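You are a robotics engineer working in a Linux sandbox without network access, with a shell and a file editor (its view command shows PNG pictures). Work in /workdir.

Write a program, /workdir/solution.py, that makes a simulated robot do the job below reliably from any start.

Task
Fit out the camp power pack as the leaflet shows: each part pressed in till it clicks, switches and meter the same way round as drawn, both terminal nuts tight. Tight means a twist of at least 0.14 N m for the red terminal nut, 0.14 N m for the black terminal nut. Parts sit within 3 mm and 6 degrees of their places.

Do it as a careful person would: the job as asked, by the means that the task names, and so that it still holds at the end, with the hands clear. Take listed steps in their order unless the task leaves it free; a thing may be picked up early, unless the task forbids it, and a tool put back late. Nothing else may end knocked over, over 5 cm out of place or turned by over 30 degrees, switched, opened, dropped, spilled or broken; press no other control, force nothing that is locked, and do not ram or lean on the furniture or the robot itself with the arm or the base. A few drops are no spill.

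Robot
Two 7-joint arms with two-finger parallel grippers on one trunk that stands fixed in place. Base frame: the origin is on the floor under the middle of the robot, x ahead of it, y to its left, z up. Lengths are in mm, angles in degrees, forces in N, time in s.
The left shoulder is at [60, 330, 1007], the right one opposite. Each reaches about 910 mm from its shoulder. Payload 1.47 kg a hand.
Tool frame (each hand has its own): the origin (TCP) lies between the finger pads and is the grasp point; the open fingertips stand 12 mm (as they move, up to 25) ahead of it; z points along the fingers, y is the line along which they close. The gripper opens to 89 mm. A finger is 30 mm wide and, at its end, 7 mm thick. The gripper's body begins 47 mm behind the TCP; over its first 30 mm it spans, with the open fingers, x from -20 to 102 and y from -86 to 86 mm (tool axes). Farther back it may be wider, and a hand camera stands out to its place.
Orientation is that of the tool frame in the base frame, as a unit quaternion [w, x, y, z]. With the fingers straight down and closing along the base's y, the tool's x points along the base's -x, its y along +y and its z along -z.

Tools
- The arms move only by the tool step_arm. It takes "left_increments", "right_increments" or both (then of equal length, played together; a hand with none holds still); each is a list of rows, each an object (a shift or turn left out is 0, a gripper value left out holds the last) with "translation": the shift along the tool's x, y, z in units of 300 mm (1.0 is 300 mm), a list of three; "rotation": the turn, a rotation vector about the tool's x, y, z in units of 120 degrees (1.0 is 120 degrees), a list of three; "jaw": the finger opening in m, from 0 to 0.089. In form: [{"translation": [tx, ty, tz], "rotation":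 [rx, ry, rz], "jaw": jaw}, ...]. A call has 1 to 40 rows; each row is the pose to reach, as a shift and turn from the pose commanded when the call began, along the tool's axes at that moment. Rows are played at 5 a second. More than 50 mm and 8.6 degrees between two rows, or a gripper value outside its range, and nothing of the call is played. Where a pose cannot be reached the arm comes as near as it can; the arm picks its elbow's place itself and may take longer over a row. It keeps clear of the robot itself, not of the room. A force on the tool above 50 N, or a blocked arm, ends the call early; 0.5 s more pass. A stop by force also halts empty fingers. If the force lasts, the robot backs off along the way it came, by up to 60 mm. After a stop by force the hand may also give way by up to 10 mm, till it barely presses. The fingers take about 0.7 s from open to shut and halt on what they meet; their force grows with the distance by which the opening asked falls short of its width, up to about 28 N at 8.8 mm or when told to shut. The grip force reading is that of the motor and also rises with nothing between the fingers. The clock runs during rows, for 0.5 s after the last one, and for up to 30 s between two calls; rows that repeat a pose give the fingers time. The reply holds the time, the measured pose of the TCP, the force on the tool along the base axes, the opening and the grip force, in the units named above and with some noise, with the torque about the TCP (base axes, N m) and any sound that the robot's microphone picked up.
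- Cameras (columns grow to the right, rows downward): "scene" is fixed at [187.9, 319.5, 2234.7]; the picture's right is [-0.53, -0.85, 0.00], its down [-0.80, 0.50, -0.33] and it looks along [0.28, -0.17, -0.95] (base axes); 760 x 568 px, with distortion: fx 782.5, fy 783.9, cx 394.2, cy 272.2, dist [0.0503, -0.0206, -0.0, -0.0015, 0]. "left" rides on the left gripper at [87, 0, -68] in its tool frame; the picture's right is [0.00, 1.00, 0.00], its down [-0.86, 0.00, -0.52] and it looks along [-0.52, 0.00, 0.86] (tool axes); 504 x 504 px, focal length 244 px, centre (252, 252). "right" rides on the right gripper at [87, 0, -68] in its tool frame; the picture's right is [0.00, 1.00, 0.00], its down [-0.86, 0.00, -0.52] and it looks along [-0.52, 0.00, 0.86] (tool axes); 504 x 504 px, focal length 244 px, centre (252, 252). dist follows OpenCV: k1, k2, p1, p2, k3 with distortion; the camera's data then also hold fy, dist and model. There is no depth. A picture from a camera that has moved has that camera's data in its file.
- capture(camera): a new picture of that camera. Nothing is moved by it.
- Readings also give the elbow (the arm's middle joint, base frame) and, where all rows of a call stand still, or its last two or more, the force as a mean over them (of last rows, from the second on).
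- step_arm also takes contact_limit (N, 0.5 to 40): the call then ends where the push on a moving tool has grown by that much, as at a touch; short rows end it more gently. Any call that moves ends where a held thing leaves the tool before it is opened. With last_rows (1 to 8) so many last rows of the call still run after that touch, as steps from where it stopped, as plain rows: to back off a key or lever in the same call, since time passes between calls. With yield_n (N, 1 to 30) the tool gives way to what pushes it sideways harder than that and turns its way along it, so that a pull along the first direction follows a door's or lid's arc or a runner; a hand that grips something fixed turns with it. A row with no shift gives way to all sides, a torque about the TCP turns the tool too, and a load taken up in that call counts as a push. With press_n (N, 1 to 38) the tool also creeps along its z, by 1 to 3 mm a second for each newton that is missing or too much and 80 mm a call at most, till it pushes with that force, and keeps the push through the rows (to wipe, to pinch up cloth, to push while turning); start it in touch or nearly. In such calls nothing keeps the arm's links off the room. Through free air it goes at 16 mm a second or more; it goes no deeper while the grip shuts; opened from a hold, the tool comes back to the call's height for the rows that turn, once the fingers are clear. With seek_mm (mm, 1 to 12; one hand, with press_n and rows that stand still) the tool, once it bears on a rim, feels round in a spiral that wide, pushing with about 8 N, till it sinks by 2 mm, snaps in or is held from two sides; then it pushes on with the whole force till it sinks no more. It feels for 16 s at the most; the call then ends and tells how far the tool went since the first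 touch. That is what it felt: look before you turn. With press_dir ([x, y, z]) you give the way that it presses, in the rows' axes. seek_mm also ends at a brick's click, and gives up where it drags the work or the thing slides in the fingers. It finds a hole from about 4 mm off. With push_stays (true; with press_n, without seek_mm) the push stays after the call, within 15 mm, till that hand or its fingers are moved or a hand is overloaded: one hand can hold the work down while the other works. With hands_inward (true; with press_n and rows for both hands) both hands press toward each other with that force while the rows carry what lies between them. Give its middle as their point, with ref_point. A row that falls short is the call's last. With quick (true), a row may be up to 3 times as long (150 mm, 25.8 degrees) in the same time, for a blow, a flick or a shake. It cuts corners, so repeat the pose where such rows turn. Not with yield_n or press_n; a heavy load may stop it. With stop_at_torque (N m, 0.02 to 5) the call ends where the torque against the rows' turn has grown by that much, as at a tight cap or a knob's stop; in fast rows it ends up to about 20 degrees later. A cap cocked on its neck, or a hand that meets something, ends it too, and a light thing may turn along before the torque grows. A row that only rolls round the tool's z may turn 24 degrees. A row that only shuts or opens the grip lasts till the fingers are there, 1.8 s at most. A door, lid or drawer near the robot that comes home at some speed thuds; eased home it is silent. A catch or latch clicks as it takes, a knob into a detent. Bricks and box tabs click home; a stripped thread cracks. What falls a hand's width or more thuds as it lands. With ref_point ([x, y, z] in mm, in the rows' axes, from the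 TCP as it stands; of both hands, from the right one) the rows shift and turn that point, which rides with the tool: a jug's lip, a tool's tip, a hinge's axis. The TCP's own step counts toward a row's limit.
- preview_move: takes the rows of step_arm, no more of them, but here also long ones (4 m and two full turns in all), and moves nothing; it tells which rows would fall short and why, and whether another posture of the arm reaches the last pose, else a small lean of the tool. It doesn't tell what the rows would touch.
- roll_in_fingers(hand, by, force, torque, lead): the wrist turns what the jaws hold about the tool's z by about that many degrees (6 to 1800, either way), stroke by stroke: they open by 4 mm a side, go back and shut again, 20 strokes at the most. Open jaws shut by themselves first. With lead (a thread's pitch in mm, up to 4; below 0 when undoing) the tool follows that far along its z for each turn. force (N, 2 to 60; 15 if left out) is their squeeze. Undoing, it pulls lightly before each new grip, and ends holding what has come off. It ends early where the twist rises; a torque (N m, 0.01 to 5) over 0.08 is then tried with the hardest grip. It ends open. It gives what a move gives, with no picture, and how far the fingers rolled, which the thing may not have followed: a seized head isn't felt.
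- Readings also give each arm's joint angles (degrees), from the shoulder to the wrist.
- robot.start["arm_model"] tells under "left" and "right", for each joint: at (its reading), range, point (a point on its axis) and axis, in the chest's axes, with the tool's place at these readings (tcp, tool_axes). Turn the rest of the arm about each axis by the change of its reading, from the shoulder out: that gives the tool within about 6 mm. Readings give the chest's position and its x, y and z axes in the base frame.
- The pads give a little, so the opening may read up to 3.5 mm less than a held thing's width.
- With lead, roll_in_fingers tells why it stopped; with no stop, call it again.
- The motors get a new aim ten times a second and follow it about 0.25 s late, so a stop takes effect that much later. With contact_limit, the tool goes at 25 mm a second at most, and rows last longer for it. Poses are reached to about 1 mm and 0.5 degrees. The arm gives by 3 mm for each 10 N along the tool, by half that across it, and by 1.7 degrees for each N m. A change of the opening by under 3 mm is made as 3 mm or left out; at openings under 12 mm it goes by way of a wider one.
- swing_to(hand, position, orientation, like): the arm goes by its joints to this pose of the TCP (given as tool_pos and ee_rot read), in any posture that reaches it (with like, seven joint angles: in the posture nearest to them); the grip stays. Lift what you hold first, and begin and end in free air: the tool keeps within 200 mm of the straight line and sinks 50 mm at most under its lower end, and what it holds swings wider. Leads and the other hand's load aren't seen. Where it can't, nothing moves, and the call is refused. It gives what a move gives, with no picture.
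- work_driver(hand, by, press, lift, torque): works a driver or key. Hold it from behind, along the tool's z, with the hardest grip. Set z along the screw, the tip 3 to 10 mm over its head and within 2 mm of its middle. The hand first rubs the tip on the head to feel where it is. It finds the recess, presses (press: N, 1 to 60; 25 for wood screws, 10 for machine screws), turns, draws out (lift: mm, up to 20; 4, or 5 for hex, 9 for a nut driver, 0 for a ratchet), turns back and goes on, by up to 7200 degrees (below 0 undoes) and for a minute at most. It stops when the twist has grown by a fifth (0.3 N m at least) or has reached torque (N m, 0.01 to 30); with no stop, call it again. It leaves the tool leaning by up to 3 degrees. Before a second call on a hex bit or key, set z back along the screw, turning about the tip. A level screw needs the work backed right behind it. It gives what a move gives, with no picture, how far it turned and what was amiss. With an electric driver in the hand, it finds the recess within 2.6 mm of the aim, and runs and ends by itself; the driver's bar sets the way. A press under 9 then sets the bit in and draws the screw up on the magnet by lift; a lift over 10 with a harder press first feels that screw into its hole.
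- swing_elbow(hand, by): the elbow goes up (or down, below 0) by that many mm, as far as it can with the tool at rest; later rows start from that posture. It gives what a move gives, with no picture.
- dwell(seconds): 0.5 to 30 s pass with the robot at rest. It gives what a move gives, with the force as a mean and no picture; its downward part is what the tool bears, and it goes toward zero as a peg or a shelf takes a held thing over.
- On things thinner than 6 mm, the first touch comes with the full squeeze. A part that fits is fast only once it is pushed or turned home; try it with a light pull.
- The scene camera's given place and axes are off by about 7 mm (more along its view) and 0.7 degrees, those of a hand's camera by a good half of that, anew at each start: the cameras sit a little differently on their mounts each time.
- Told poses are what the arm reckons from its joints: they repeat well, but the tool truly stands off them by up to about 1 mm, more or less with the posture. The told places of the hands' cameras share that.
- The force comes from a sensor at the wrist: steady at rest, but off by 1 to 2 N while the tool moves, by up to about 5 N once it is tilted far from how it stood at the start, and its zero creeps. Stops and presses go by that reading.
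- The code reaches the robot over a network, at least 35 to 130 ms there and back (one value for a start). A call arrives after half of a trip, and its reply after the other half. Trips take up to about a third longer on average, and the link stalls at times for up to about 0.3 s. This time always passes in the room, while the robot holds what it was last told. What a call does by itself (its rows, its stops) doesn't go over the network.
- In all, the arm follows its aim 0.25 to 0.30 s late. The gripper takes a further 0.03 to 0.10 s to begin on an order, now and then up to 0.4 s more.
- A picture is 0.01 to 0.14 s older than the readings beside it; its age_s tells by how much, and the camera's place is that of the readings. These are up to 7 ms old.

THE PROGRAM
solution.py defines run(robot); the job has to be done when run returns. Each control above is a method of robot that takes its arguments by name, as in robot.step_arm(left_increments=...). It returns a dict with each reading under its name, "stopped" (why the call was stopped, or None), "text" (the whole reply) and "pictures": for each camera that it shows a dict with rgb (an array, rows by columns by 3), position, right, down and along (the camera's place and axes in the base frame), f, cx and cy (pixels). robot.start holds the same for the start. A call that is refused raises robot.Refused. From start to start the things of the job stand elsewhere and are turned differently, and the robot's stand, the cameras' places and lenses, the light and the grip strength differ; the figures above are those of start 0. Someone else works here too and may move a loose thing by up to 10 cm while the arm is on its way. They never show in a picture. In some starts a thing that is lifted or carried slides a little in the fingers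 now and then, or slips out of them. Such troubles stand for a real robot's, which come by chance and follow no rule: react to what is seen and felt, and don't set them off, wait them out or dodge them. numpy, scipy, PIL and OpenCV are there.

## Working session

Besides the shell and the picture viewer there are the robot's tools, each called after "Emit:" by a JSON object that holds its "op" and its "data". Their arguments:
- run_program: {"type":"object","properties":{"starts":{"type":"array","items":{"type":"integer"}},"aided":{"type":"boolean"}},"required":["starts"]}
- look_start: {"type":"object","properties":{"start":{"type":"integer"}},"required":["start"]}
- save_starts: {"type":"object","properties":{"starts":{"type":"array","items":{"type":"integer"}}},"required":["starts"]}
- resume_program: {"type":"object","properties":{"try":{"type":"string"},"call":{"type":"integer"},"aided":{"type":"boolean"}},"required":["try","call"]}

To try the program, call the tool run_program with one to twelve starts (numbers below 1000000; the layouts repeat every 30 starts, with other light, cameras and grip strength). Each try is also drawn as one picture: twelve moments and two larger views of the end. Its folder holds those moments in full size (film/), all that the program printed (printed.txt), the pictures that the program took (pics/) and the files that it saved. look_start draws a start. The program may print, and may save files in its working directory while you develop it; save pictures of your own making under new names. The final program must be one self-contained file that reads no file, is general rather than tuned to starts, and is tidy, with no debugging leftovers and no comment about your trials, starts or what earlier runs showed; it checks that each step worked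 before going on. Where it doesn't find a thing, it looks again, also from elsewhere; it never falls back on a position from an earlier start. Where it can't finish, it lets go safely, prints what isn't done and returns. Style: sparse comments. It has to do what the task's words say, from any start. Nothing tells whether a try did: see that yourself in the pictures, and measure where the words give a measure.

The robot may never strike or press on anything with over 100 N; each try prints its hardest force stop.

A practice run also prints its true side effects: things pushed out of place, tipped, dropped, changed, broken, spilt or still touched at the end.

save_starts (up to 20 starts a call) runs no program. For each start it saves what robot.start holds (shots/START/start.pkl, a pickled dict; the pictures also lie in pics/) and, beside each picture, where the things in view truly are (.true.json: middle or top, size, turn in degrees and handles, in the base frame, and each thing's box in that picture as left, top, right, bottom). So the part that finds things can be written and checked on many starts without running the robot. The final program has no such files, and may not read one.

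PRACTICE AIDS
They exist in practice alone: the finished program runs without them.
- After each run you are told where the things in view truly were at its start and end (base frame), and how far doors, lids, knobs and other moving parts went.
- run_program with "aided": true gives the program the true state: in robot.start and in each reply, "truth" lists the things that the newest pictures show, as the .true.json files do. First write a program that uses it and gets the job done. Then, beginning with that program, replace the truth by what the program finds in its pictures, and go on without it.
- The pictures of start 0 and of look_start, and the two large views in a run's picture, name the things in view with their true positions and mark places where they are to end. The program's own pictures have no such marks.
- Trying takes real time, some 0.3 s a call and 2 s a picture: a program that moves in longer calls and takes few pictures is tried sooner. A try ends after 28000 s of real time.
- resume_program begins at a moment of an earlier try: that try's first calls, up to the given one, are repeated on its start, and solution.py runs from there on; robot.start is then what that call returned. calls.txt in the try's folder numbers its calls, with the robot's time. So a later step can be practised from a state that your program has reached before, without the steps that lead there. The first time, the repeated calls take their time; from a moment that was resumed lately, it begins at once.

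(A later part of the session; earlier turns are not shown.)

```bash
cd /workdir; cat src/k_hands.py src/j_watch.py
```

```text
# ---------------------------------------------------------------- taking, passing and laying down

class Handler(Watcher):
    """Takes things from the table, passes them between the hands and lays them down."""

    def __init__(self, robot):
        super().__init__(robot)
        self.zero = {h: self.force(h) for h in HANDS}

    def load(self, hand):
        return self.force(hand) - self.zero[hand]

    def bear(self, hand, force):
        """Moves the arm's aim so that the tool pushes straight down with a force."""
        step = self.arms[hand].give(self.joints(hand)) @ (self.load(hand) * (0.7, 0.7, 1) - force * EZ)
        tool = self.tool(hand)
        goal = pose(rotvec(np.radians(step[3:])) @ tool[:3, :3], tool[:3, 3] + step[:3])
        self.check(hand, self.play(hand, [blend(tool, goal, 0.5), goal], hold=1))

    def unload(self, hand, limit=3.5):
        for _ in range(3):
            if np.linalg.norm(self.load(hand)) > limit:
                self.bear(hand, 0.0)

    def feel(self, hand, goal, limit=4.0):
        """Moves gently toward a pose; True if the tool touched something on the way."""
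        reply = self.line(hand, goal, 25, contact_limit=limit)
        self.check(hand, reply)
        return bool(reply["stopped"])

    def lower(self, hand, depth):
        return self.feel(hand, shift(z=-depth) @ self.tool(hand))

    def rise(self, hand, height):
        self.go(hand, shift(z=height) @ self.tool(hand), 100)

    def open_to(self, hand, opening):
        change = abs(self.opening(hand) - opening)
        if 1.2 < change < 3.5:
            self.jaws(hand, opening + 8)
        if change > 1.2:
            self.jaws(hand, opening)

    def grip(self, hand, thing, grasp):
        """Comes in along the fingers and shuts them; returns where the thing then sits in them."""
        goal, self.zero[hand] = thing.pose @ grasp.pose, self.force(hand)
        stand_off = goal @ shift(z=-STAND_OFF)
        self.go(hand, goal @ shift(z=-45), 100)
        if self.feel(hand, goal, 5.0) and gap(self.tool(hand), goal)[0] > 2.5:
            self.line(hand, stand_off, 100)
            raise Trouble(f"the fingers met something on their way to the {thing}")
        miss = (inv(self.tool(hand)) @ goal)[:3, 3] * (1, 0, 1)
        opening = self.opening(hand)
        self.jaws(hand, grasp.width - 12 if grasp.snug else 0)
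        if not (grasp.width - 3.5 if grasp.snug else 5) < self.opening(hand) < grasp.width + 3.5:
            self.jaws(hand, opening)
            self.line(hand, stand_off, 100)
            raise Trouble(f"the fingers did not close on the {thing} as expected")
        return shift(*miss) @ inv(grasp.pose)

    def let_go(self, hand, play):
        """Opens the fingers; returns the thing, with the pose that it is left in."""
        hold, self.held[hand] = self.held[hand], None
        hold.thing.pose = self.tool(hand) @ hold.pose
        self.jaws(hand, hold.width + play)
        return hold.thing

    def close_in(self, kind, colour):
        """Brings a hand before the thing that is to be taken next, until a picture bears out the plan."""
        stay, looked = None, False
        for _ in range(8):
            things = self.candidates(kind, colour)
            plan = self.plan(things, stay)
            if isinstance(plan, Slide) or not np.isfinite(plan.cost):
                if looked and plan.thing:
                    return plan
                if looked:
                    raise Trouble(f"there is no way to take the {colour} {kind.name}")
                thing = plan.thing or things[0]
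                self.look_at(thing.middle, 190, 160, thing)
                stay, looked = None, True
                continue
            hand, thing, before = plan.hand, plan.thing, plan.pose
            self.park(other(hand))
            self.open_to(hand, plan.opening)
            self.travel(hand, before @ shift(z=-STAND_OFF), plan.q)
            label = str(thing)
            if thing not in self.review([self.picture(hand)], thing.middle, target=thing) or str(thing) != label:
                if thing in self.world.things and thing not in self.look_at(thing.middle, 190, 130, thing):
                    self.forget(thing)
                elif thing in self.world.things and str(thing) == label and np.all(np.array(gap(plan.pose, before)) < (3, 5)):
                    self.park(other(hand))
                    self.travel(hand, plan.pose @ shift(z=-STAND_OFF), plan.q)
                    return plan
                stay = None
                continue
            change = np.array(gap(plan.pose, before))
            if stay and np.all(change < (1, 2)) or np.all(change < (8, 10)) and np.isfinite(
                    self.rate(hand, [plan.pose], plan.opening, margin=-0.5)[1][0]):
                return plan
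            stay = hand
        raise Trouble(f"the {colour} {kind.name} is not where it seemed to be")

    def fetch(self, kind, colour):
        """Lifts a part, moving it or others about first where that is needed; returns the hand."""
        for _ in range(9):
            plan = self.close_in(kind, colour)
            if isinstance(plan, Slide):
                self.slide(plan)
                continue
            self.take(plan)
            if plan.target is None:
                return plan.hand
            self.lay_down(plan.hand, plan.target)
        raise Trouble(f"the {colour} {kind.name} cannot be brought within reach")

    def slide(self, plan):
        hand, thing, start = plan.hand, plan.thing, plan.start
        if plan.means == "stick":
            self.stick_hand = hand
            try:
                self.fetch(COVER, "clear")
            finally:
                self.stick_hand = None
        else:
            self.jaws(hand, 0)
        self.park(other(hand))
        self.travel(hand, shift(z=35) @ start)
        self.zero[hand] = self.force(hand)
        landed = self.lower(hand, 43) and self.tool(hand)[2, 3] < start[2, 3] + 5
        if landed:
            self.play(hand, [shift(z=-2.0 if plan.means == "drag" else 2.2) @ self.tool(hand)], hold=1)
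            before = self.tool(hand)[:3, 3]
            self.feel(hand, shift(*plan.move) @ self.tool(hand), 10.0)
            gone = (self.tool(hand)[:3, 3] - before) @ unit(plan.move) - 9 * (plan.means != "drag")
            thing.pose = shift(*(max(gone, 0) * unit(plan.move))) @ thing.pose
            if plan.means != "drag":
                self.line(hand, shift(*(-6 * unit(plan.move))) @ self.tool(hand))
        self.check(hand, self.line(hand, shift(z=50) @ self.tool(hand), 100))
        if self.held[hand]:
            self.set_aside(hand)
        if thing not in self.look_at(thing.middle, 220, 160, thing) and thing in self.world.things:
            self.forget(thing)

    def take(self, plan):
        hand, thing = plan.hand, plan.thing
        in_hand = self.grip(hand, thing, plan.grasp)
        self.world.things.remove(thing)
        self.held[hand] = Hold(thing, in_hand, plan.grasp.width if plan.grasp.snug else self.opening(hand),
                               thing.kind.rests[thing.rest])
        self.rise(hand, 45)

    def lay_down(self, hand, target):
        """Sets what a hand holds on the table at a pose, and looks how it lies."""
        hold = self.held[hand]
        self.travel(hand, shift(z=50) @ target @ inv(hold.pose))
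        view = self.picture(hand)
        self.check(hand, self.now)
        self.review([view], target[:3, 3])
        self.has_slid(hand, view)
        self.locate(hand, view)
        if clearance(moved(hold.thing.kind.shape.blocks, target[None]), self.world.obstacles(floor=TABLE - 100))[0] < 6:
            raise Trouble("the spot on the table is taken")
        self.zero[hand] = self.force(hand)
        self.lower(hand, 68)
        thing = self.let_go(hand, PLAY[0])
        thing.pose = pose(target[:3, :3], (*thing.pose[:2, 3], target[2, 3]))
        self.world.things.append(thing)
        self.go(hand, self.tool(hand) @ shift(z=-STAND_OFF), 100)
        self.review([self.picture(hand)], thing.middle, target=thing)

    def set_aside(self, hand):
        """Lays down what a hand holds, wherever there is room."""
        hold = self.held[hand]
        hold.thing.pose = self.tool(hand) @ hold.pose
        spots, cost = self.free_spots(hold.thing)
        poses, cost = self.berths(hold.thing, hold.rest, spots, cost + self.far_from(hand, spots) + self.far_from(other(hand), spots) / 3)
        for lift in (0, 5, 15) if len(poses) else ():
            total = cost + self.rate(hand, shift(z=lift) @ poses @ inv(hold.pose), hold.width + PLAY[0])[1]
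            if np.isfinite(total.min()):
                return self.lay_down(hand, poses[np.argmin(total)])
        raise Trouble(f"there is no room for the {hold.thing}")

    def hand_over(self, giver):
        """Passes a part that is held by its foot to the other hand, which takes it by its head."""
        taker, hold = other(giver), self.held[giver]
        thing, last = hold.thing, None
        for _ in range(4):
            cost, grasp, X, q = self.passing(giver, thing.kind, inv(hold.pose), hold.width, last is not None)
            if not np.isfinite(cost):
                raise Trouble(f"there is no way to hand over the {thing}")
            stand_off = X @ grasp.pose @ shift(z=-STAND_OFF)
            if last is not None and np.all(np.array(gap(stand_off, last)) < (6, 7)):
                break
            if q is not None:
                self.park(taker)
                self.travel(giver, X @ inv(hold.pose), q[giver])
            self.open_to(taker, grasp.width + 12)
            self.travel(taker, stand_off, q and q[taker])
            own, view = self.picture(giver), self.picture(taker)
            self.check(giver, self.now)
            self.has_slid(giver, own)
            self.locate(giver, own)
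            self.locate(giver, view, sigma=(1.3, 1.3, 1.3, 0.5, 0.5, 0.5))
            if thing.kind is SWITCH:
                self.read_switch(giver, view)
            last = stand_off
        else:
            raise Trouble(f"the {thing} does not stay put in the fingers")
        thing.pose = self.tool(giver) @ hold.pose
        self.held[taker] = Hold(thing, self.grip(taker, thing, grasp), grasp.width, pose())
        self.let_go(giver, 8)
        self.go(giver, self.tool(giver) @ shift(z=-STAND_OFF), 100)
        self.check(taker, self.now)

    def read_switch(self, hand, view):
        """Tells from a switch's face which way round it is, and its colour."""
        hold = self.held[hand]
        T = self.tool(hand) @ hold.pose
        patch = np.array([(x, y, 29.5) for x in np.linspace(-3, 3, 5) for y in np.linspace(-3, 3, 9)])
        ends = [view.read(view.project(apply(T, patch + (0, y, 0)))[None])[0] for y in (7.5, -7.5, 0)]
        white = [np.sort(rgb.min(1) / rgb.max(1))[-12:].mean() for rgb in ends[:2]]
        if abs(white[0] - white[1]) < 0.12:
            raise Trouble("the switch's mark is not to be seen")
        if white[1] > white[0]:
            hold.pose = hold.pose @ pose(rot(EZ, 180))
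            hold.rest = hold.rest @ pose(rot(EZ, 180))
        like = likeness(ends[2][None])
        colour = max(by_kind(STOCK)[SWITCH], key=lambda name: like[name].mean())
        if colour != hold.thing.colour and like[colour].mean() > 0.3:
            hold.thing.colour = colour
            raise Trouble(f"this is the {colour} switch")


# ---------------------------------------------------------------- keeping watch

TABLE_SPOTS = ((70, 150, 350), (60, -190, 300), (280, -130, 300), (300, 110, 300), (510, 90, 300), (520, -130, 300))
SIDES = np.array([0, 25, -25, 50, -50, 90, -90, 180])


class Watcher(Planner):
    """Keeps what is known of the scene up to date."""

    def survey(self):
        world = self.world
        views = [self.view(hand, self.robot.start) for hand in HANDS]
        for hand in HANDS:
            self.park(hand)
        for _ in range(3):
            self.spot_pack(views)
            close, wide = [], []
            for hand in HANDS[::-1]:
                self.park(other(hand))
                close += self.look_round_pack(hand)
                wide += self.look_over_table(hand)
            world.pack = calibrate(close, world.pack, (10, 7, 5, 3, 2, 1.5))
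            if support([Outline(v, PACK, world.pack) for v in close]) > 0.4:
                break
            views = close
        else:
            raise Trouble("the pack does not look as expected")
        for view in wide:
            view.update()
        learn_grey(close + wide, world.pack)
        world.table, world.leaflet, _ = find_table(close + wide, world.pack)
        self.take_stock(close + wide)

    def spot_pack(self, views):
        """Finds the pack in these pictures, or else in new ones from above."""
        for y in (120, -120, 260, -260, None):
            pack, score = find_pack(views) if views else (None, 0.0)
            if score > 0.55:
                self.world.pack = calibrate(views, pack, (6, 4, 3))
                return
            if y is not None:
                hand = HANDS[y < 0]
                self.park(other(hand))
                views = [v for v in [self.look(hand, np.array([540, y, TABLE]), 440, SIDES)] if v]
        raise Trouble("the pack is not to be seen")

    def look_round_pack(self, hand):
        pack, side = self.world.pack, -np.sign(self.arms[hand].shoulder[1])
        out = heading(pack[:3, 3] - self.arms[hand].shoulder)
        views = [self.look(hand, apply(pack, (side * x, y, 0)), distance, sides, tilts) for x, y, distance, sides, tilts in (
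            (40, 60, 400, (heading(pack[:3, 1]), out), (31, 40)),
            (40, 0, 230, (out + 90, out + 60, out + 40), (31, 20, 10)),
            (40, 30, 250, (out + 150, out + 180), (0, -10, -20)),
            (60, -20, 170, (out - 90, out - 60, out - 40), (31, 20, 10)))]
        return [v for v in views if v]

    def look_over_table(self, hand, turn=0):
        pack, side = self.world.pack, -np.sign(self.arms[hand].shoulder[1])
        views = [self.look(hand, apply(pack, (side * x, y, -PACK_HEIGHT)), distance,
                           heading(pack[:3, 1]) + turn + SIDES, (31, 42, 18, 5)) for x, y, distance in TABLE_SPOTS]
        return [v for v in views if v]

    def take_stock(self, views):
        world = self.world
        world.things = [t for t in world.things if t.fitted]
        world.things += discover([Sight(v, world) for v in views], apply(world.pack, (0, 100, 0)), 660, by_kind(self.missing()))

    def missing(self):
        """What the kit has and is not accounted for."""
        out = list(STOCK)
        for thing in self.world.things + [hold.thing for hold in self.held.values() if hold]:
            if (thing.kind, thing.colour) in out:
                out.remove((thing.kind, thing.colour))
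        return out

    def loads(self):
        return [apply(self.tool(hand) @ hold.pose, hold.thing.kind.shape.points) for hand, hold in self.held.items() if hold]

    def review(self, views, centre, radius=130.0, target=None):
        """Brings the things round a spot up to date; returns those that the views bear out."""
        world, seen, on_pack = self.world, [], self.world.on_pack(centre)
        sights = [Sight(view, world, on_pack) for view in views]
        for sight, thing in itertools.product(sights, world.loose()):
            sight.take(thing)
        for sight in sights:
            sight.hidden |= sight.view.mask(self.loads(), 4)
        for thing in sorted(world.loose(), key=lambda t: t is target):
            if np.linalg.norm((thing.middle - centre)[:2]) < radius + thing.kind.radius / 2 and world.on_pack(thing.middle) == on_pack:
                seen += [thing] if self.confirm(sights, thing, thing is target) else []
        wanted = {**by_kind([(t.kind, t.colour) for t in world.loose() if not on_pack]), **by_kind(self.missing())}
        for thing in discover(sights, centre, radius, wanted):
            twins = [t for t in world.loose() if (t.kind, t.colour) == (thing.kind, thing.colour) and t not in seen
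                     and np.linalg.norm(t.middle - thing.middle) < 125]
            if (thing.kind, thing.colour) not in self.missing():
                if not twins or thing.fit < 0.45:
                    continue
                world.things.remove(twins[0])
            world.things.append(thing)
            seen.append(thing)
        return seen

    def confirm(self, sights, thing, closely):
        """Corrects a thing's pose, or forgets the thing if its place is bare; True if it was seen."""
        chosen = best_sights(sights, thing.middle, thing.kind.radius, thing)
        gain, area, unseen = explained(chosen, thing, thing)
        if area <= (0.6 if closely else 1.5) * unseen:
            return False
        best = Thing(thing.kind, thing.colour, thing.pose)
        value = worth(chosen, best, thing)
        if not value or best.fit < (0.7 if closely else 0.45):
            rival, more = identify(sights, thing.middle, {thing.kind: [thing.colour]}, thing)
            if more > 1.15 * value:
                best, value = rival, more
        if value:
            thing.pose, thing.fit = best.pose, best.fit
            if closely and thing.kind is FUSE:
                thing.colour = max(by_kind(STOCK)[FUSE], key=lambda colour: explained(
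                    chosen, Thing(FUSE, colour, thing.pose), thing)[0] + 0.2 * area * (colour == thing.colour))
        elif gain < -0.1 * area:
            self.forget(thing)
        for sight in sights:
            del sight.taken[thing]
            if thing in self.world.things:
                sight.take(thing)
        return value > 0

    def forget(self, thing):
        self.world.things.remove(thing)
        self.hints.append(thing.middle)

    def onlooker(self, spot):
        """The hand to look at a spot with; the other makes way."""
        hand = min(HANDS, key=lambda h: np.linalg.norm(spot - self.arms[h].shoulder) + 1000 * bool(self.held[h]))
        self.park(other(hand))
        return hand

    def look_at(self, spot, distance, radius, target=None):
        """Looks down on a spot from two sides and reviews what lies there."""
        hand = self.onlooker(spot)
        spot = np.array([*spot[:2], self.world.pack[2, 3] if self.world.on_pack(spot) else TABLE])
        out = heading(spot - self.arms[hand].shoulder)
        views = [self.look(hand, spot, distance, out + turn + SIDES, tilts) for turn, tilts in ((0, (31, 42, 18)), (75, (10, 25)))]
        return self.review([v for v in views if v], spot, radius, target) if any(views) else []

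    def candidates(self, kind, colour):
        """The loose parts of a kind and colour; if none is known, they are looked for."""
        for sweeps in (0, 0, 0, 1, 2, None):
            found = [t for t in self.world.loose() if t.kind is kind and t.colour == colour]
            if found:
                return found
            if sweeps == 0 and self.hints:
                self.look_at(self.hints.pop(), 300, 240)
            elif sweeps:
                views = []
                for hand in HANDS:
                    self.park(other(hand))
                    views += self.look_over_table(hand, 70 * (sweeps - 1))
                self.take_stock(views)
                for x in (-80, 80) if (kind, colour) in self.missing() else ():
                    self.look_at(apply(self.world.pack, (x, 0, 0)), 230, 140)
        raise Lost(f"the {colour} {kind.name} is not to be seen")

    def sight_pack(self, view, guess):
        """The pack's pose as a close view shows it."""
        world = self.world
        hidden = view.hidden | view.mask([apply(guess @ inv(world.pack), b) for b in world.fitted_bodies()] + self.loads(), 3)

        def outlines(T):
            return [Outline(view, PACK, T, hidden=hidden)]

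        pack = refine(outlines, PACK, guess, (1, 1, 0.7, 0.02, 0.02, 0.2), (5, 3, 2, 1.5))
        return pack, support(outlines(pack))

    def screens(self):
        return np.concatenate([self.blocks(hand)[:13] for hand in HANDS] + [moved(PACK.blocks[:1], self.world.pack)])

    def has_slid(self, hand, view):
        """Looks whether the held part has slid along the pads, and if so notes where to."""
        hold, tool, screens = self.held[hand], self.tool(hand), self.screens()
        pivot, turns = shift(z=tip(hold.width) - 5), np.arange(-21, 22, 3)
        moves = np.array([(x, 0, z) for x in np.arange(-4.5, 4.6, 0.75) for z in np.arange(-0.75, 10, 0.75)])
        poses = [pivot @ pose(rot(EY, turn)) @ inv(pivot) @ hold.pose for turn in turns]
        scores = np.array([ShadedOutline(view, hold.thing.kind.shape, tool @ T, hold.thing.colour, screens=screens).scores(
            tool @ T, moves @ tool[:3, :3].T, tool[:3, 1]) for T in poses])
        in_place = scores[np.abs(turns) <= 3][:, np.abs(moves).max(1) < 1].max()
        scores -= 0.2 * ((turns[:, None] / 20) ** 2 + (moves[:, 0] / 5) ** 2 + ((moves[:, 2] - 2) / 9) ** 2)
        turn, move = np.unravel_index(np.argmax(scores), scores.shape)
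        if scores[turn, move] < in_place + 0.2:
            return False
        hold.pose = shift(*moves[move]) @ poses[turn]
        return True

    def locate(self, hand, view, ground="table", sigma=(0.8, 0.2, 0.4, 0.2, 0.5, 0.3)):
        """Makes small corrections to where a part sits in the fingers."""
        hold, tool, screens = self.held[hand], self.tool(hand), self.screens()
        thing, shape = hold.thing, hold.thing.kind.shape
        sigma = np.add(sigma, (0, 0, 0, 0, 0, 3.0 * (thing.kind in (USB, METER))))
        hold.pose = inv(tool) @ refine(lambda T: [Outline(view, shape, T, thing.colour, ground=ground, screens=screens)],
                                       shape, tool @ hold.pose, sigma, (5, 3.5, 2, 1.5), tool[:3, :3])
```

```bash
cd /workdir; cat src/e_stock.py src/h_move.py
```

```text
# ---------------------------------------------------------------- finding the loose things

HUES = dict(red=(2, 8), orange=(25, 7), wood=(35, 8), yellow=(47, 8), green=(125, 25), blue=(221, 16))
SEEDS = list(HUES) + ["black", "white", "clear"]
STOCK = [step[:2] for step in STEPS] + [(RACK, "wood"), (BLOCK, "wood")]


def by_kind(pairs):
    return {kind: list(dict.fromkeys(c for k, c in pairs if k is kind)) for kind, _ in pairs}


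def likeness(rgb):
    """How much each pixel looks like each colour, on a ground that is 1."""
    hue, sat, value = np.moveaxis(cv2.cvtColor(np.maximum(rgb, 1e-3), cv2.COLOR_RGB2HSV), -1, 0)
    blueness = (rgb[..., 2] - rgb[..., 0]) / np.maximum(value, 0.3)
    vivid, dull = ramp(sat, 0.15, 0.3) * ramp(value, 0.25, 0.45), ramp(sat, 0.28, 0.16)
    out = {name: vivid * ramp(np.abs(wrap(hue - centre)), 1.7 * width, width) for name, (centre, width) in HUES.items()}
    out["black"] = ramp(value, 0.9, 0.6) * ramp(sat * value, 0.18, 0.1)
    out["hole"] = ramp(value, 0.72, 0.55)
    out["white"] = out["grey"] = dull * ramp(value, 0.35, 0.5) * (0.75 + ramp(np.abs(value - 1), 0.03, 0.07) / 4)
    out["clear"] = ramp(blueness, 0.02, 0.05) * dull * ramp(value, 0.6, 0.72)
    out["bright"] = dull * ramp(value, 1.05, 1.12)
    out["bare"] = ramp(sat, 0.2, 0.1) * ramp(value, 0.58, 0.88) * (1 - out["bright"])
    return out


def gains(rgb):
    """For each colour, how much better it explains each pixel than the bare ground does."""
    like = likeness(rgb)
    out = {name: 1.25 * value - 0.25 - 0.75 * like["bare"] - 0.25 * like["bare"] * value
           for name, value in like.items()}
    out["grey"] = out["grey"] - 0.6 * like["black"]
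    out["white"] = out["white"] - like["black"]
    out["glass"] = 0.6 - 1.4 * like["bright"] - 0.4 * like["bare"]
    out["clear"] = like["grey"] * (1 - like["hole"]) * (2 * like["clear"] - 1)
    return out


class Sight:
    """A view of the table or of the pack's face, evened out so that this ground is 1 all over."""

    def __init__(self, view, world, on_pack=False):
        self.view = view
        ground, covers = world.face() if on_pack else (world.table, world.fixtures())
        self.level = world.pack[2, 3] if on_pack else TABLE
        self.hidden = view.hidden | ~view.mask([ground]) | view.mask(covers, 3)
        small = cv2.resize(view.image, None, fx=1 / 6, fy=1 / 6, interpolation=cv2.INTER_AREA)
        shown = cv2.resize(np.float32(self.hidden), small.shape[1::-1], interpolation=cv2.INTER_AREA) == 0
        light = np.ones(3, np.float32)
        for tint, dark, blur in ((0.1, 0.7, 40), (0.035, 0.85, 12), (0.025, 0.9, 5), (0.02, 0.92, 4)):
            ratio = small / light
            value = ratio.mean(2)
            bare = np.float32(shown & (np.ptp(ratio, axis=2) < tint) & (value > dark) & (value * dark < 1))[..., None]
            light = ((cv2.GaussianBlur(small * bare, (0, 0), blur) + 0.01 * light)
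                     / (cv2.GaussianBlur(bare, (0, 0), blur)[..., None] + 0.01))
        self.image = view.image / cv2.resize(light, view.image.shape[1::-1])
        self.taken = {}

    def covered(self, but=None):
        out = self.hidden.flatten()
        for thing, pixels in self.taken.items():
            out[pixels] |= thing is not but
        return out.reshape(self.hidden.shape)

    def take(self, thing):
        grow = 2 + int(1.5 * self.view.f / np.linalg.norm(thing.middle - self.view.eye))
        self.taken[thing] = np.flatnonzero(self.view.mask(thing.bodies(), grow))

    def sample(self, P, but=None):
        """Colours at points, and which of the points are shown."""
        return self.view.read(self.view.project(P), self.image), self.view.shows(P, self.covered(but))


def best_sights(sights, spot, radius, but=None, count=3):
    """The views that show a spot best."""
    P = square(spot, 4, radius / 4)
    worth = np.array([(s.view.shows(P, s.covered(but)).mean() * (s.view.eye - spot)[2]) ** 2
                      / np.sum((s.view.eye - spot) ** 2) ** 2 for s in sights])
    return [sights[k] for k in np.argsort(-worth)[:count] if worth[k] > 0.15 * worth.max()]


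def labels(view, shape, T, P):
    """Which solid a view should show at each of the points."""
    return shape.cast(apply(inv(T), view.eye), (P.reshape(-1, 3) - view.eye) @ T[:3, :3])[1]


def match(sights, kind, colours, spot, but=None):
    """For each way that a kind can rest, its likeliest rough poses near a spot: (score, thing)."""
    shape = kind.shape
    cell, half, reach = kind.radius / 15, 21, 13
    centre = np.array([*spot[:2], sights[0].level + 12])
    poses = [pose(rot(EZ, yaw), centre - 12 * EZ) @ kind.rests[k] for k, yaw in kind.ways]
    scores = np.zeros((len(poses), len(colours), (2 * reach + 1) ** 2), np.float32)
    for sight in sights:
        rgb, shown = sight.sample(square(centre, half + reach, cell), but)
        gain = gains(rgb)
        seen = np.array([labels(sight.view, shape, T, square(centre, half, cell)) for T in poses])
        for name in {s.colour for s in shape.solids}:
            template = np.float32(np.isin(seen, [i for i, s in enumerate(shape.solids) if s.colour == name]))
            for k, colour in enumerate(colours if name == "paint" else [name]):
                windows = sliding_window_view(np.float32(gain[colour] * shown), (2 * half + 1,) * 2)
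                product = template @ windows.reshape(scores.shape[2], -1).T
                scores[:, slice(k, k + 1) if name == "paint" else slice(None)] += product[:, None]
    steps, out = square(np.zeros(3), reach, cell).reshape(-1, 3), []
    for rest in range(len(kind.rests)):
        mine = [way for way, (k, _) in enumerate(kind.ways) if k == rest]
        for _ in range(2):
            if mine:
                way, k, at = np.unravel_index(np.argmax(scores[mine]), scores[mine].shape)
                out.append((scores[mine[way], k, at] * cell ** 2 * (1.0 if rest < kind.usual else 0.85),
                            Thing(kind, colours[k], shift(*steps[at]) @ poses[mine[way]])))
                mine = [w for w in mine if abs(wrap(kind.ways[w][1] - kind.ways[mine[way]][1])) > 20]
    return out


def explained(sights, thing, but=None):
    """The area that a thing explains better than the bare table, the area shown and the area hidden."""
    cell = thing.kind.radius / 24
    P = square(thing.middle, 36, cell)
    total = area = unseen = 0.0
    for sight in sights:
        rgb, shown = sight.sample(P, but)
        gain, seen = gains(rgb), labels(sight.view, thing.kind.shape, thing.pose, P).reshape(shown.shape)
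        for i, solid in enumerate(thing.kind.shape.solids):
            total += gain[solid.tint(thing.colour)][shown & (seen == i)].sum()
        area += (shown & (seen >= 0)).sum()
        unseen += (~shown & (seen >= 0)).sum()
    return np.array([total, area, unseen]) * cell ** 2


def settle(sights, thing, but=None):
    """Fits a resting thing's pose to its edges."""
    shape, hidden = thing.kind.shape, [s.covered(but) for s in sights]
    nearest = min(np.linalg.norm(s.view.eye - thing.middle) for s in sights)
    first = float(np.clip((2 + thing.kind.radius / 30) * sights[0].view.f / nearest, 2.5, 7))
    thing.pose = refine(lambda T: [Outline(s.view, shape, T, thing.colour, h) for s, h in zip(sights, hidden)],
                        shape, thing.pose, (2, 2, 0.01, 0.01, 0.01, 8), np.geomspace(first, 1.5, 4))
    return thing


def worth(sights, thing, but=None):
    """Settles a thing's pose and tells how well the views bear it out; 0 if they do not."""
    gain, area, unseen = explained(sights, settle(sights, thing, but), but) / len(sights)
    thing.fit = support([Outline(s.view, thing.kind.shape, thing.pose, thing.colour, s.covered(but)) for s in sights])
    thing.share = gain / max(area, 1)
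    plain = thing.fit > 0.3 and thing.share > 0.2 or thing.fit > 0.12 and thing.kind is COVER and thing.share > 0.4
    return gain * (thing.fit + 0.1) if plain and area > 0.6 * unseen else 0.0


def identify(sights, spot, kinds, but=None):
    """The thing that best explains what the views show at a spot, if any does, and its worth."""
    found = []
    for kind, colours in kinds.items():
        chosen = best_sights(sights, spot, kind.radius, but)
        rough = match(chosen, kind, colours, spot, but) if chosen else []
        if rough and kind.radius > 50:
            chosen = best_sights(sights, rough[0][1].middle, kind.radius, but) or chosen
            rough = match(chosen, kind, colours, rough[0][1].middle, but)
        found += [(score / len(chosen), thing, chosen) for score, thing in rough]
    found.sort(key=lambda entry: -entry[0])
    rated = [(thing, worth(chosen, thing, but)) for score, thing, chosen in found[:7] if score > 0.6 * found[0][0]]
    return max([(None, 0.0)] + rated, key=lambda entry: entry[1])


def discover(sights, centre, radius, wanted):
    """Finds the things round a spot that are not accounted for yet."""
    cell = 3.0
    P = square((*centre[:2], sights[0].level + 10), int(radius / cell), cell)
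    likes, weights = [], []
    for sight in sights:
        rgb, shown = sight.sample(P)
        like = likeness(rgb)
        like["white"], like["black"] = like["bright"], like["black"] * like["hole"]
        likes.append(np.float16([like[name] for name in SEEDS]))
        weights.append(shown * np.float32((300 / np.linalg.norm(P - sight.view.eye, axis=2)) ** 4))
    total = np.maximum(sum(weights), 0.3)
    tried, found = np.zeros(total.shape, bool), []
    maps = None
    while True:
        if maps is None:
            maps = sum(like * (w * s.view.shows(P, s.covered())) for like, w, s in zip(likes, weights, sights)) / total
            maps = ndimage.gaussian_filter(maps, (0, 2, 2))
        strength = maps.sum(0) * ~tried
        at = np.unravel_index(np.argmax(strength), strength.shape)
        if strength[at] < 0.35:
            return found
        present = {name for name, value in zip(SEEDS, maps[(slice(None), *at)]) if value > 0.2 * strength[at]}
        kinds = {kind: colours for kind, colours in wanted.items()
                 if present & {s.tint(c) for s in kind.shape.solids for c in colours if not s.flat}}
        tried |= np.linalg.norm(P - P[at], axis=2) < 14
        thing = identify(sights, P[at], kinds)[0]
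        if thing:
            found.append(thing)
            maps = None
            for sight in sights:
                sight.take(thing)


# ---------------------------------------------------------------- getting about

OVER_ALL, ALOFT = TABLE + 42.0, 1130.0


class Mover(Body):
    """Takes the hands from place to place, clear of everything known."""

    def __init__(self, robot):
        super().__init__(robot)
        self.world = World([self.arms[h].shoulder for h in HANDS])
        self.held = dict.fromkeys(HANDS)
        self.hints, self.fallen, self.balked = [], [], {hand: [] for hand in HANDS}

    def beside(self, hand):
        """The other arm and what it holds."""
        far = other(hand)
        load = [moved(self.held[far].blocks(), self.tool(far))] if self.held[far] else []
        return np.concatenate([self.blocks(far)] + load)

    def room(self, hand, T, q, obstacles):
        """Clearance of the hand, its load and its arm at poses T with postures q."""
        load = [self.held[hand].blocks()] if self.held[hand] else []
        blocks = np.concatenate([hand_blocks(self.opening(hand))] + load)
        groups = moved(blocks, np.asarray(T).reshape(-1, 4, 4))
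        if q is not None:
            groups = np.concatenate([groups, self.arms[hand].links(q)], 1)
        return clearance(groups, obstacles)

    def raised(self, hand, T, q, level):
        """The pose lifted to a height, drawn in where the arm is stretched, and its posture."""
        rise = level - T[2, 3]
        if rise < 2:
            return T, q
        outward = unit((T[:3, 3] - self.arms[hand].shoulder) * (1, 1, 0))
        poses = [shift(*(rise * (EZ - pull * outward))) @ T for pull in (0, 0.25, 0.6, -0.3)]
        postures, strain = self.arms[hand].solve(poses, q)
        best = np.argmin(strain + (0, 0.5, 1, 1))
        return (poses[best], postures[best]) if np.isfinite(strain[best]) else (None, None)

    def route(self, hand, goal, q, margin=20.0):
        """Lowest way to a pose: straight up, a swing of the joints, straight down."""
        arm, start = self.arms[hand], self.tool(hand)
        coarse, fine = (np.concatenate([self.world.obstacles(floor=z), self.beside(hand)]) for z in (OVER_ALL, TABLE))
        low, high = sorted((start[2, 3], goal[2, 3]))
        for level in np.r_[np.arange(low, high, 45), high + np.array([0, 30, 60, 100, 150, 210, 280])]:
            up, q_up = self.raised(hand, start, self.joints(hand), level)
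            over, q_over = self.raised(hand, goal, q, level)
            if up is None or over is None:
                continue
            path = np.linspace(q_up, q_over, 3 + int(np.abs(q_over - q_up).max() / 3))
            T = arm.forward(path)[0]
            astray = np.linalg.norm(T[:, :3, 3] - np.linspace(up[:3, 3], over[:3, 3], len(T)), axis=1).max()
            if astray > 190 or T[:, 2, 3].min() < min(up[2, 3], over[2, 3]) - 45:
                continue
            if arm.apart(T).min() < 240 or self.room(hand, T, path, coarse).min() < margin:
                continue
            legs = [self.room(hand, [blend(a, b, t) for t in np.linspace(0, 1, 9)], None, fine)
                    for a, b in ((start, up), (goal, over))]
            if all(leg.min() > min(leg[0], 4) - 1 for leg in legs):
                return up, over, q_over
        return None

    def travel(self, hand, goal, q=None):
        if q is None:
            q, strain = (a[0] for a in self.arms[hand].solve(goal))
            if not np.isfinite(strain):
                raise Blocked("out of reach")
        if max(gap(self.tool(hand), goal)) < 1:
            return
        way = self.route(hand, goal, q)
        if way is None:
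            self.by_way_of_home(hand, q)
            way = self.route(hand, goal, q)
        if way is None:
            self.balked[hand].append(goal)
            raise Blocked("no free way")
        self.follow(hand, *way)
        if gap(way[1], goal)[0] > 1:
            self.go(hand, goal)

    def follow(self, hand, up, over, q):
        if gap(self.tool(hand), up)[0] > 1:
            self.go(hand, up)
        for share in (1.0, 0.5, 1.0, 0.5, 1.0):
            posture = self.joints(hand) + share * (q - self.joints(hand))
            goal = over if share == 1 else self.arms[hand].forward(posture[None])[0][0]
            try:
                self.check(hand, self.swing(hand, goal, posture), goal)
            except self.robot.Refused:
                continue
            if share == 1:
                return
        self.balked[hand].append(over)
        raise Blocked("the arm refused the swing")

    def by_way_of_home(self, hand, toward):
        """Goes to a roomy posture halfway, for moves that no single swing makes."""
        arm = self.arms[hand]
        for share, (q2, q4) in itertools.product((0.5, 0.0), ((0, 95), (-20, 115), (-15, 85))):
            middle = self.joints(hand) + share * (toward - self.joints(hand))
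            q = np.array([middle[0] + middle[2], q2, 0, q4, 0, 180 - q2 - q4, middle[6]])
            way = self.route(hand, arm.forward(q[None])[0][0], q)
            if way is not None:
                return self.follow(hand, *way)

    def check(self, hand, reply, goal=None):
        """Raises Trouble if the hand has lost hold of its load or has not got to the goal."""
        hold = self.held[hand]
        if hold and (self.opening(hand) < hold.width - 4 or "left the tool" in (reply["stopped"] or "")):
            self.jaws(hand, 0)
            if self.opening(hand) > 4:
                hold.width = self.opening(hand)
                raise Trouble(f"the {hold.thing} turned in the fingers")
            self.held[hand] = None
            self.fallen.append((hold.thing, self.tool(hand)[:3, 3]))
            self.jaws(hand, 8)
            raise Trouble(f"the {hold.thing} slipped out of the fingers")
        if goal is not None and (reply["stopped"] or np.any(np.array(gap(self.tool(hand), goal)) > (6, 3))):
            self.balked[hand].append(goal)
            raise Blocked(f"the {hand} arm stopped short")

    def go(self, hand, goal, speed=200.0, **options):
        self.check(hand, self.line(hand, goal, speed, **options), goal)

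    def park(self, hand):
        arm = self.arms[hand]
        side = np.sign(arm.shoulder[1])
        home = pose(tool_axes(56 * side), arm.shoulder * (1, 1, 0) + (190, 280 * side, 1060))
        if gap(self.tool(hand), home)[0] > 20:
            try:
                self.travel(hand, home)
            except Blocked:
                self.untangle(hand, home)
                self.travel(hand, home)

    def untangle(self, hand, home):
        """Goes up high, where the robot may find its own way to a plain posture."""
        self.check(hand, self.line(hand, shift(z=max(ALOFT - self.tool(hand)[2, 3], 0)) @ self.tool(hand), 100))
        for goal in (self.tool(hand), shift(z=ALOFT - home[2, 3]) @ home) if self.tool(hand)[2, 3] > ALOFT - 50 else ():
            with contextlib.suppress(self.robot.Refused):
                self.check(hand, self.swing(hand, goal, self.arms[hand].solve(goal)[0][0]))

    def look(self, hand, target, distance, sides, tilts=(31, 15, 0)):
        """Takes a picture of a spot from the first of these ways that is open."""
        poses = []
        for tilt, side in itertools.product(tilts, sides):
            R = tool_axes(side, tilt)
            poses.append(pose(R, target - R @ (LENS[:3, 3] + distance * LENS[:3, 2])))
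        q, strain = self.arms[hand].solve(poses)
        obstacles = np.concatenate([self.world.obstacles(None, OVER_ALL), self.beside(hand)])
        free = self.room(hand, poses, q, obstacles) > 22
        for k in np.argsort(strain + 0.25 * np.arange(len(poses)))[:12]:
            if free[k] and np.isfinite(strain[k]):
                try:
                    self.travel(hand, poses[k], q[k])
                except Blocked:
                    continue
                return self.picture(hand)
        return None
```

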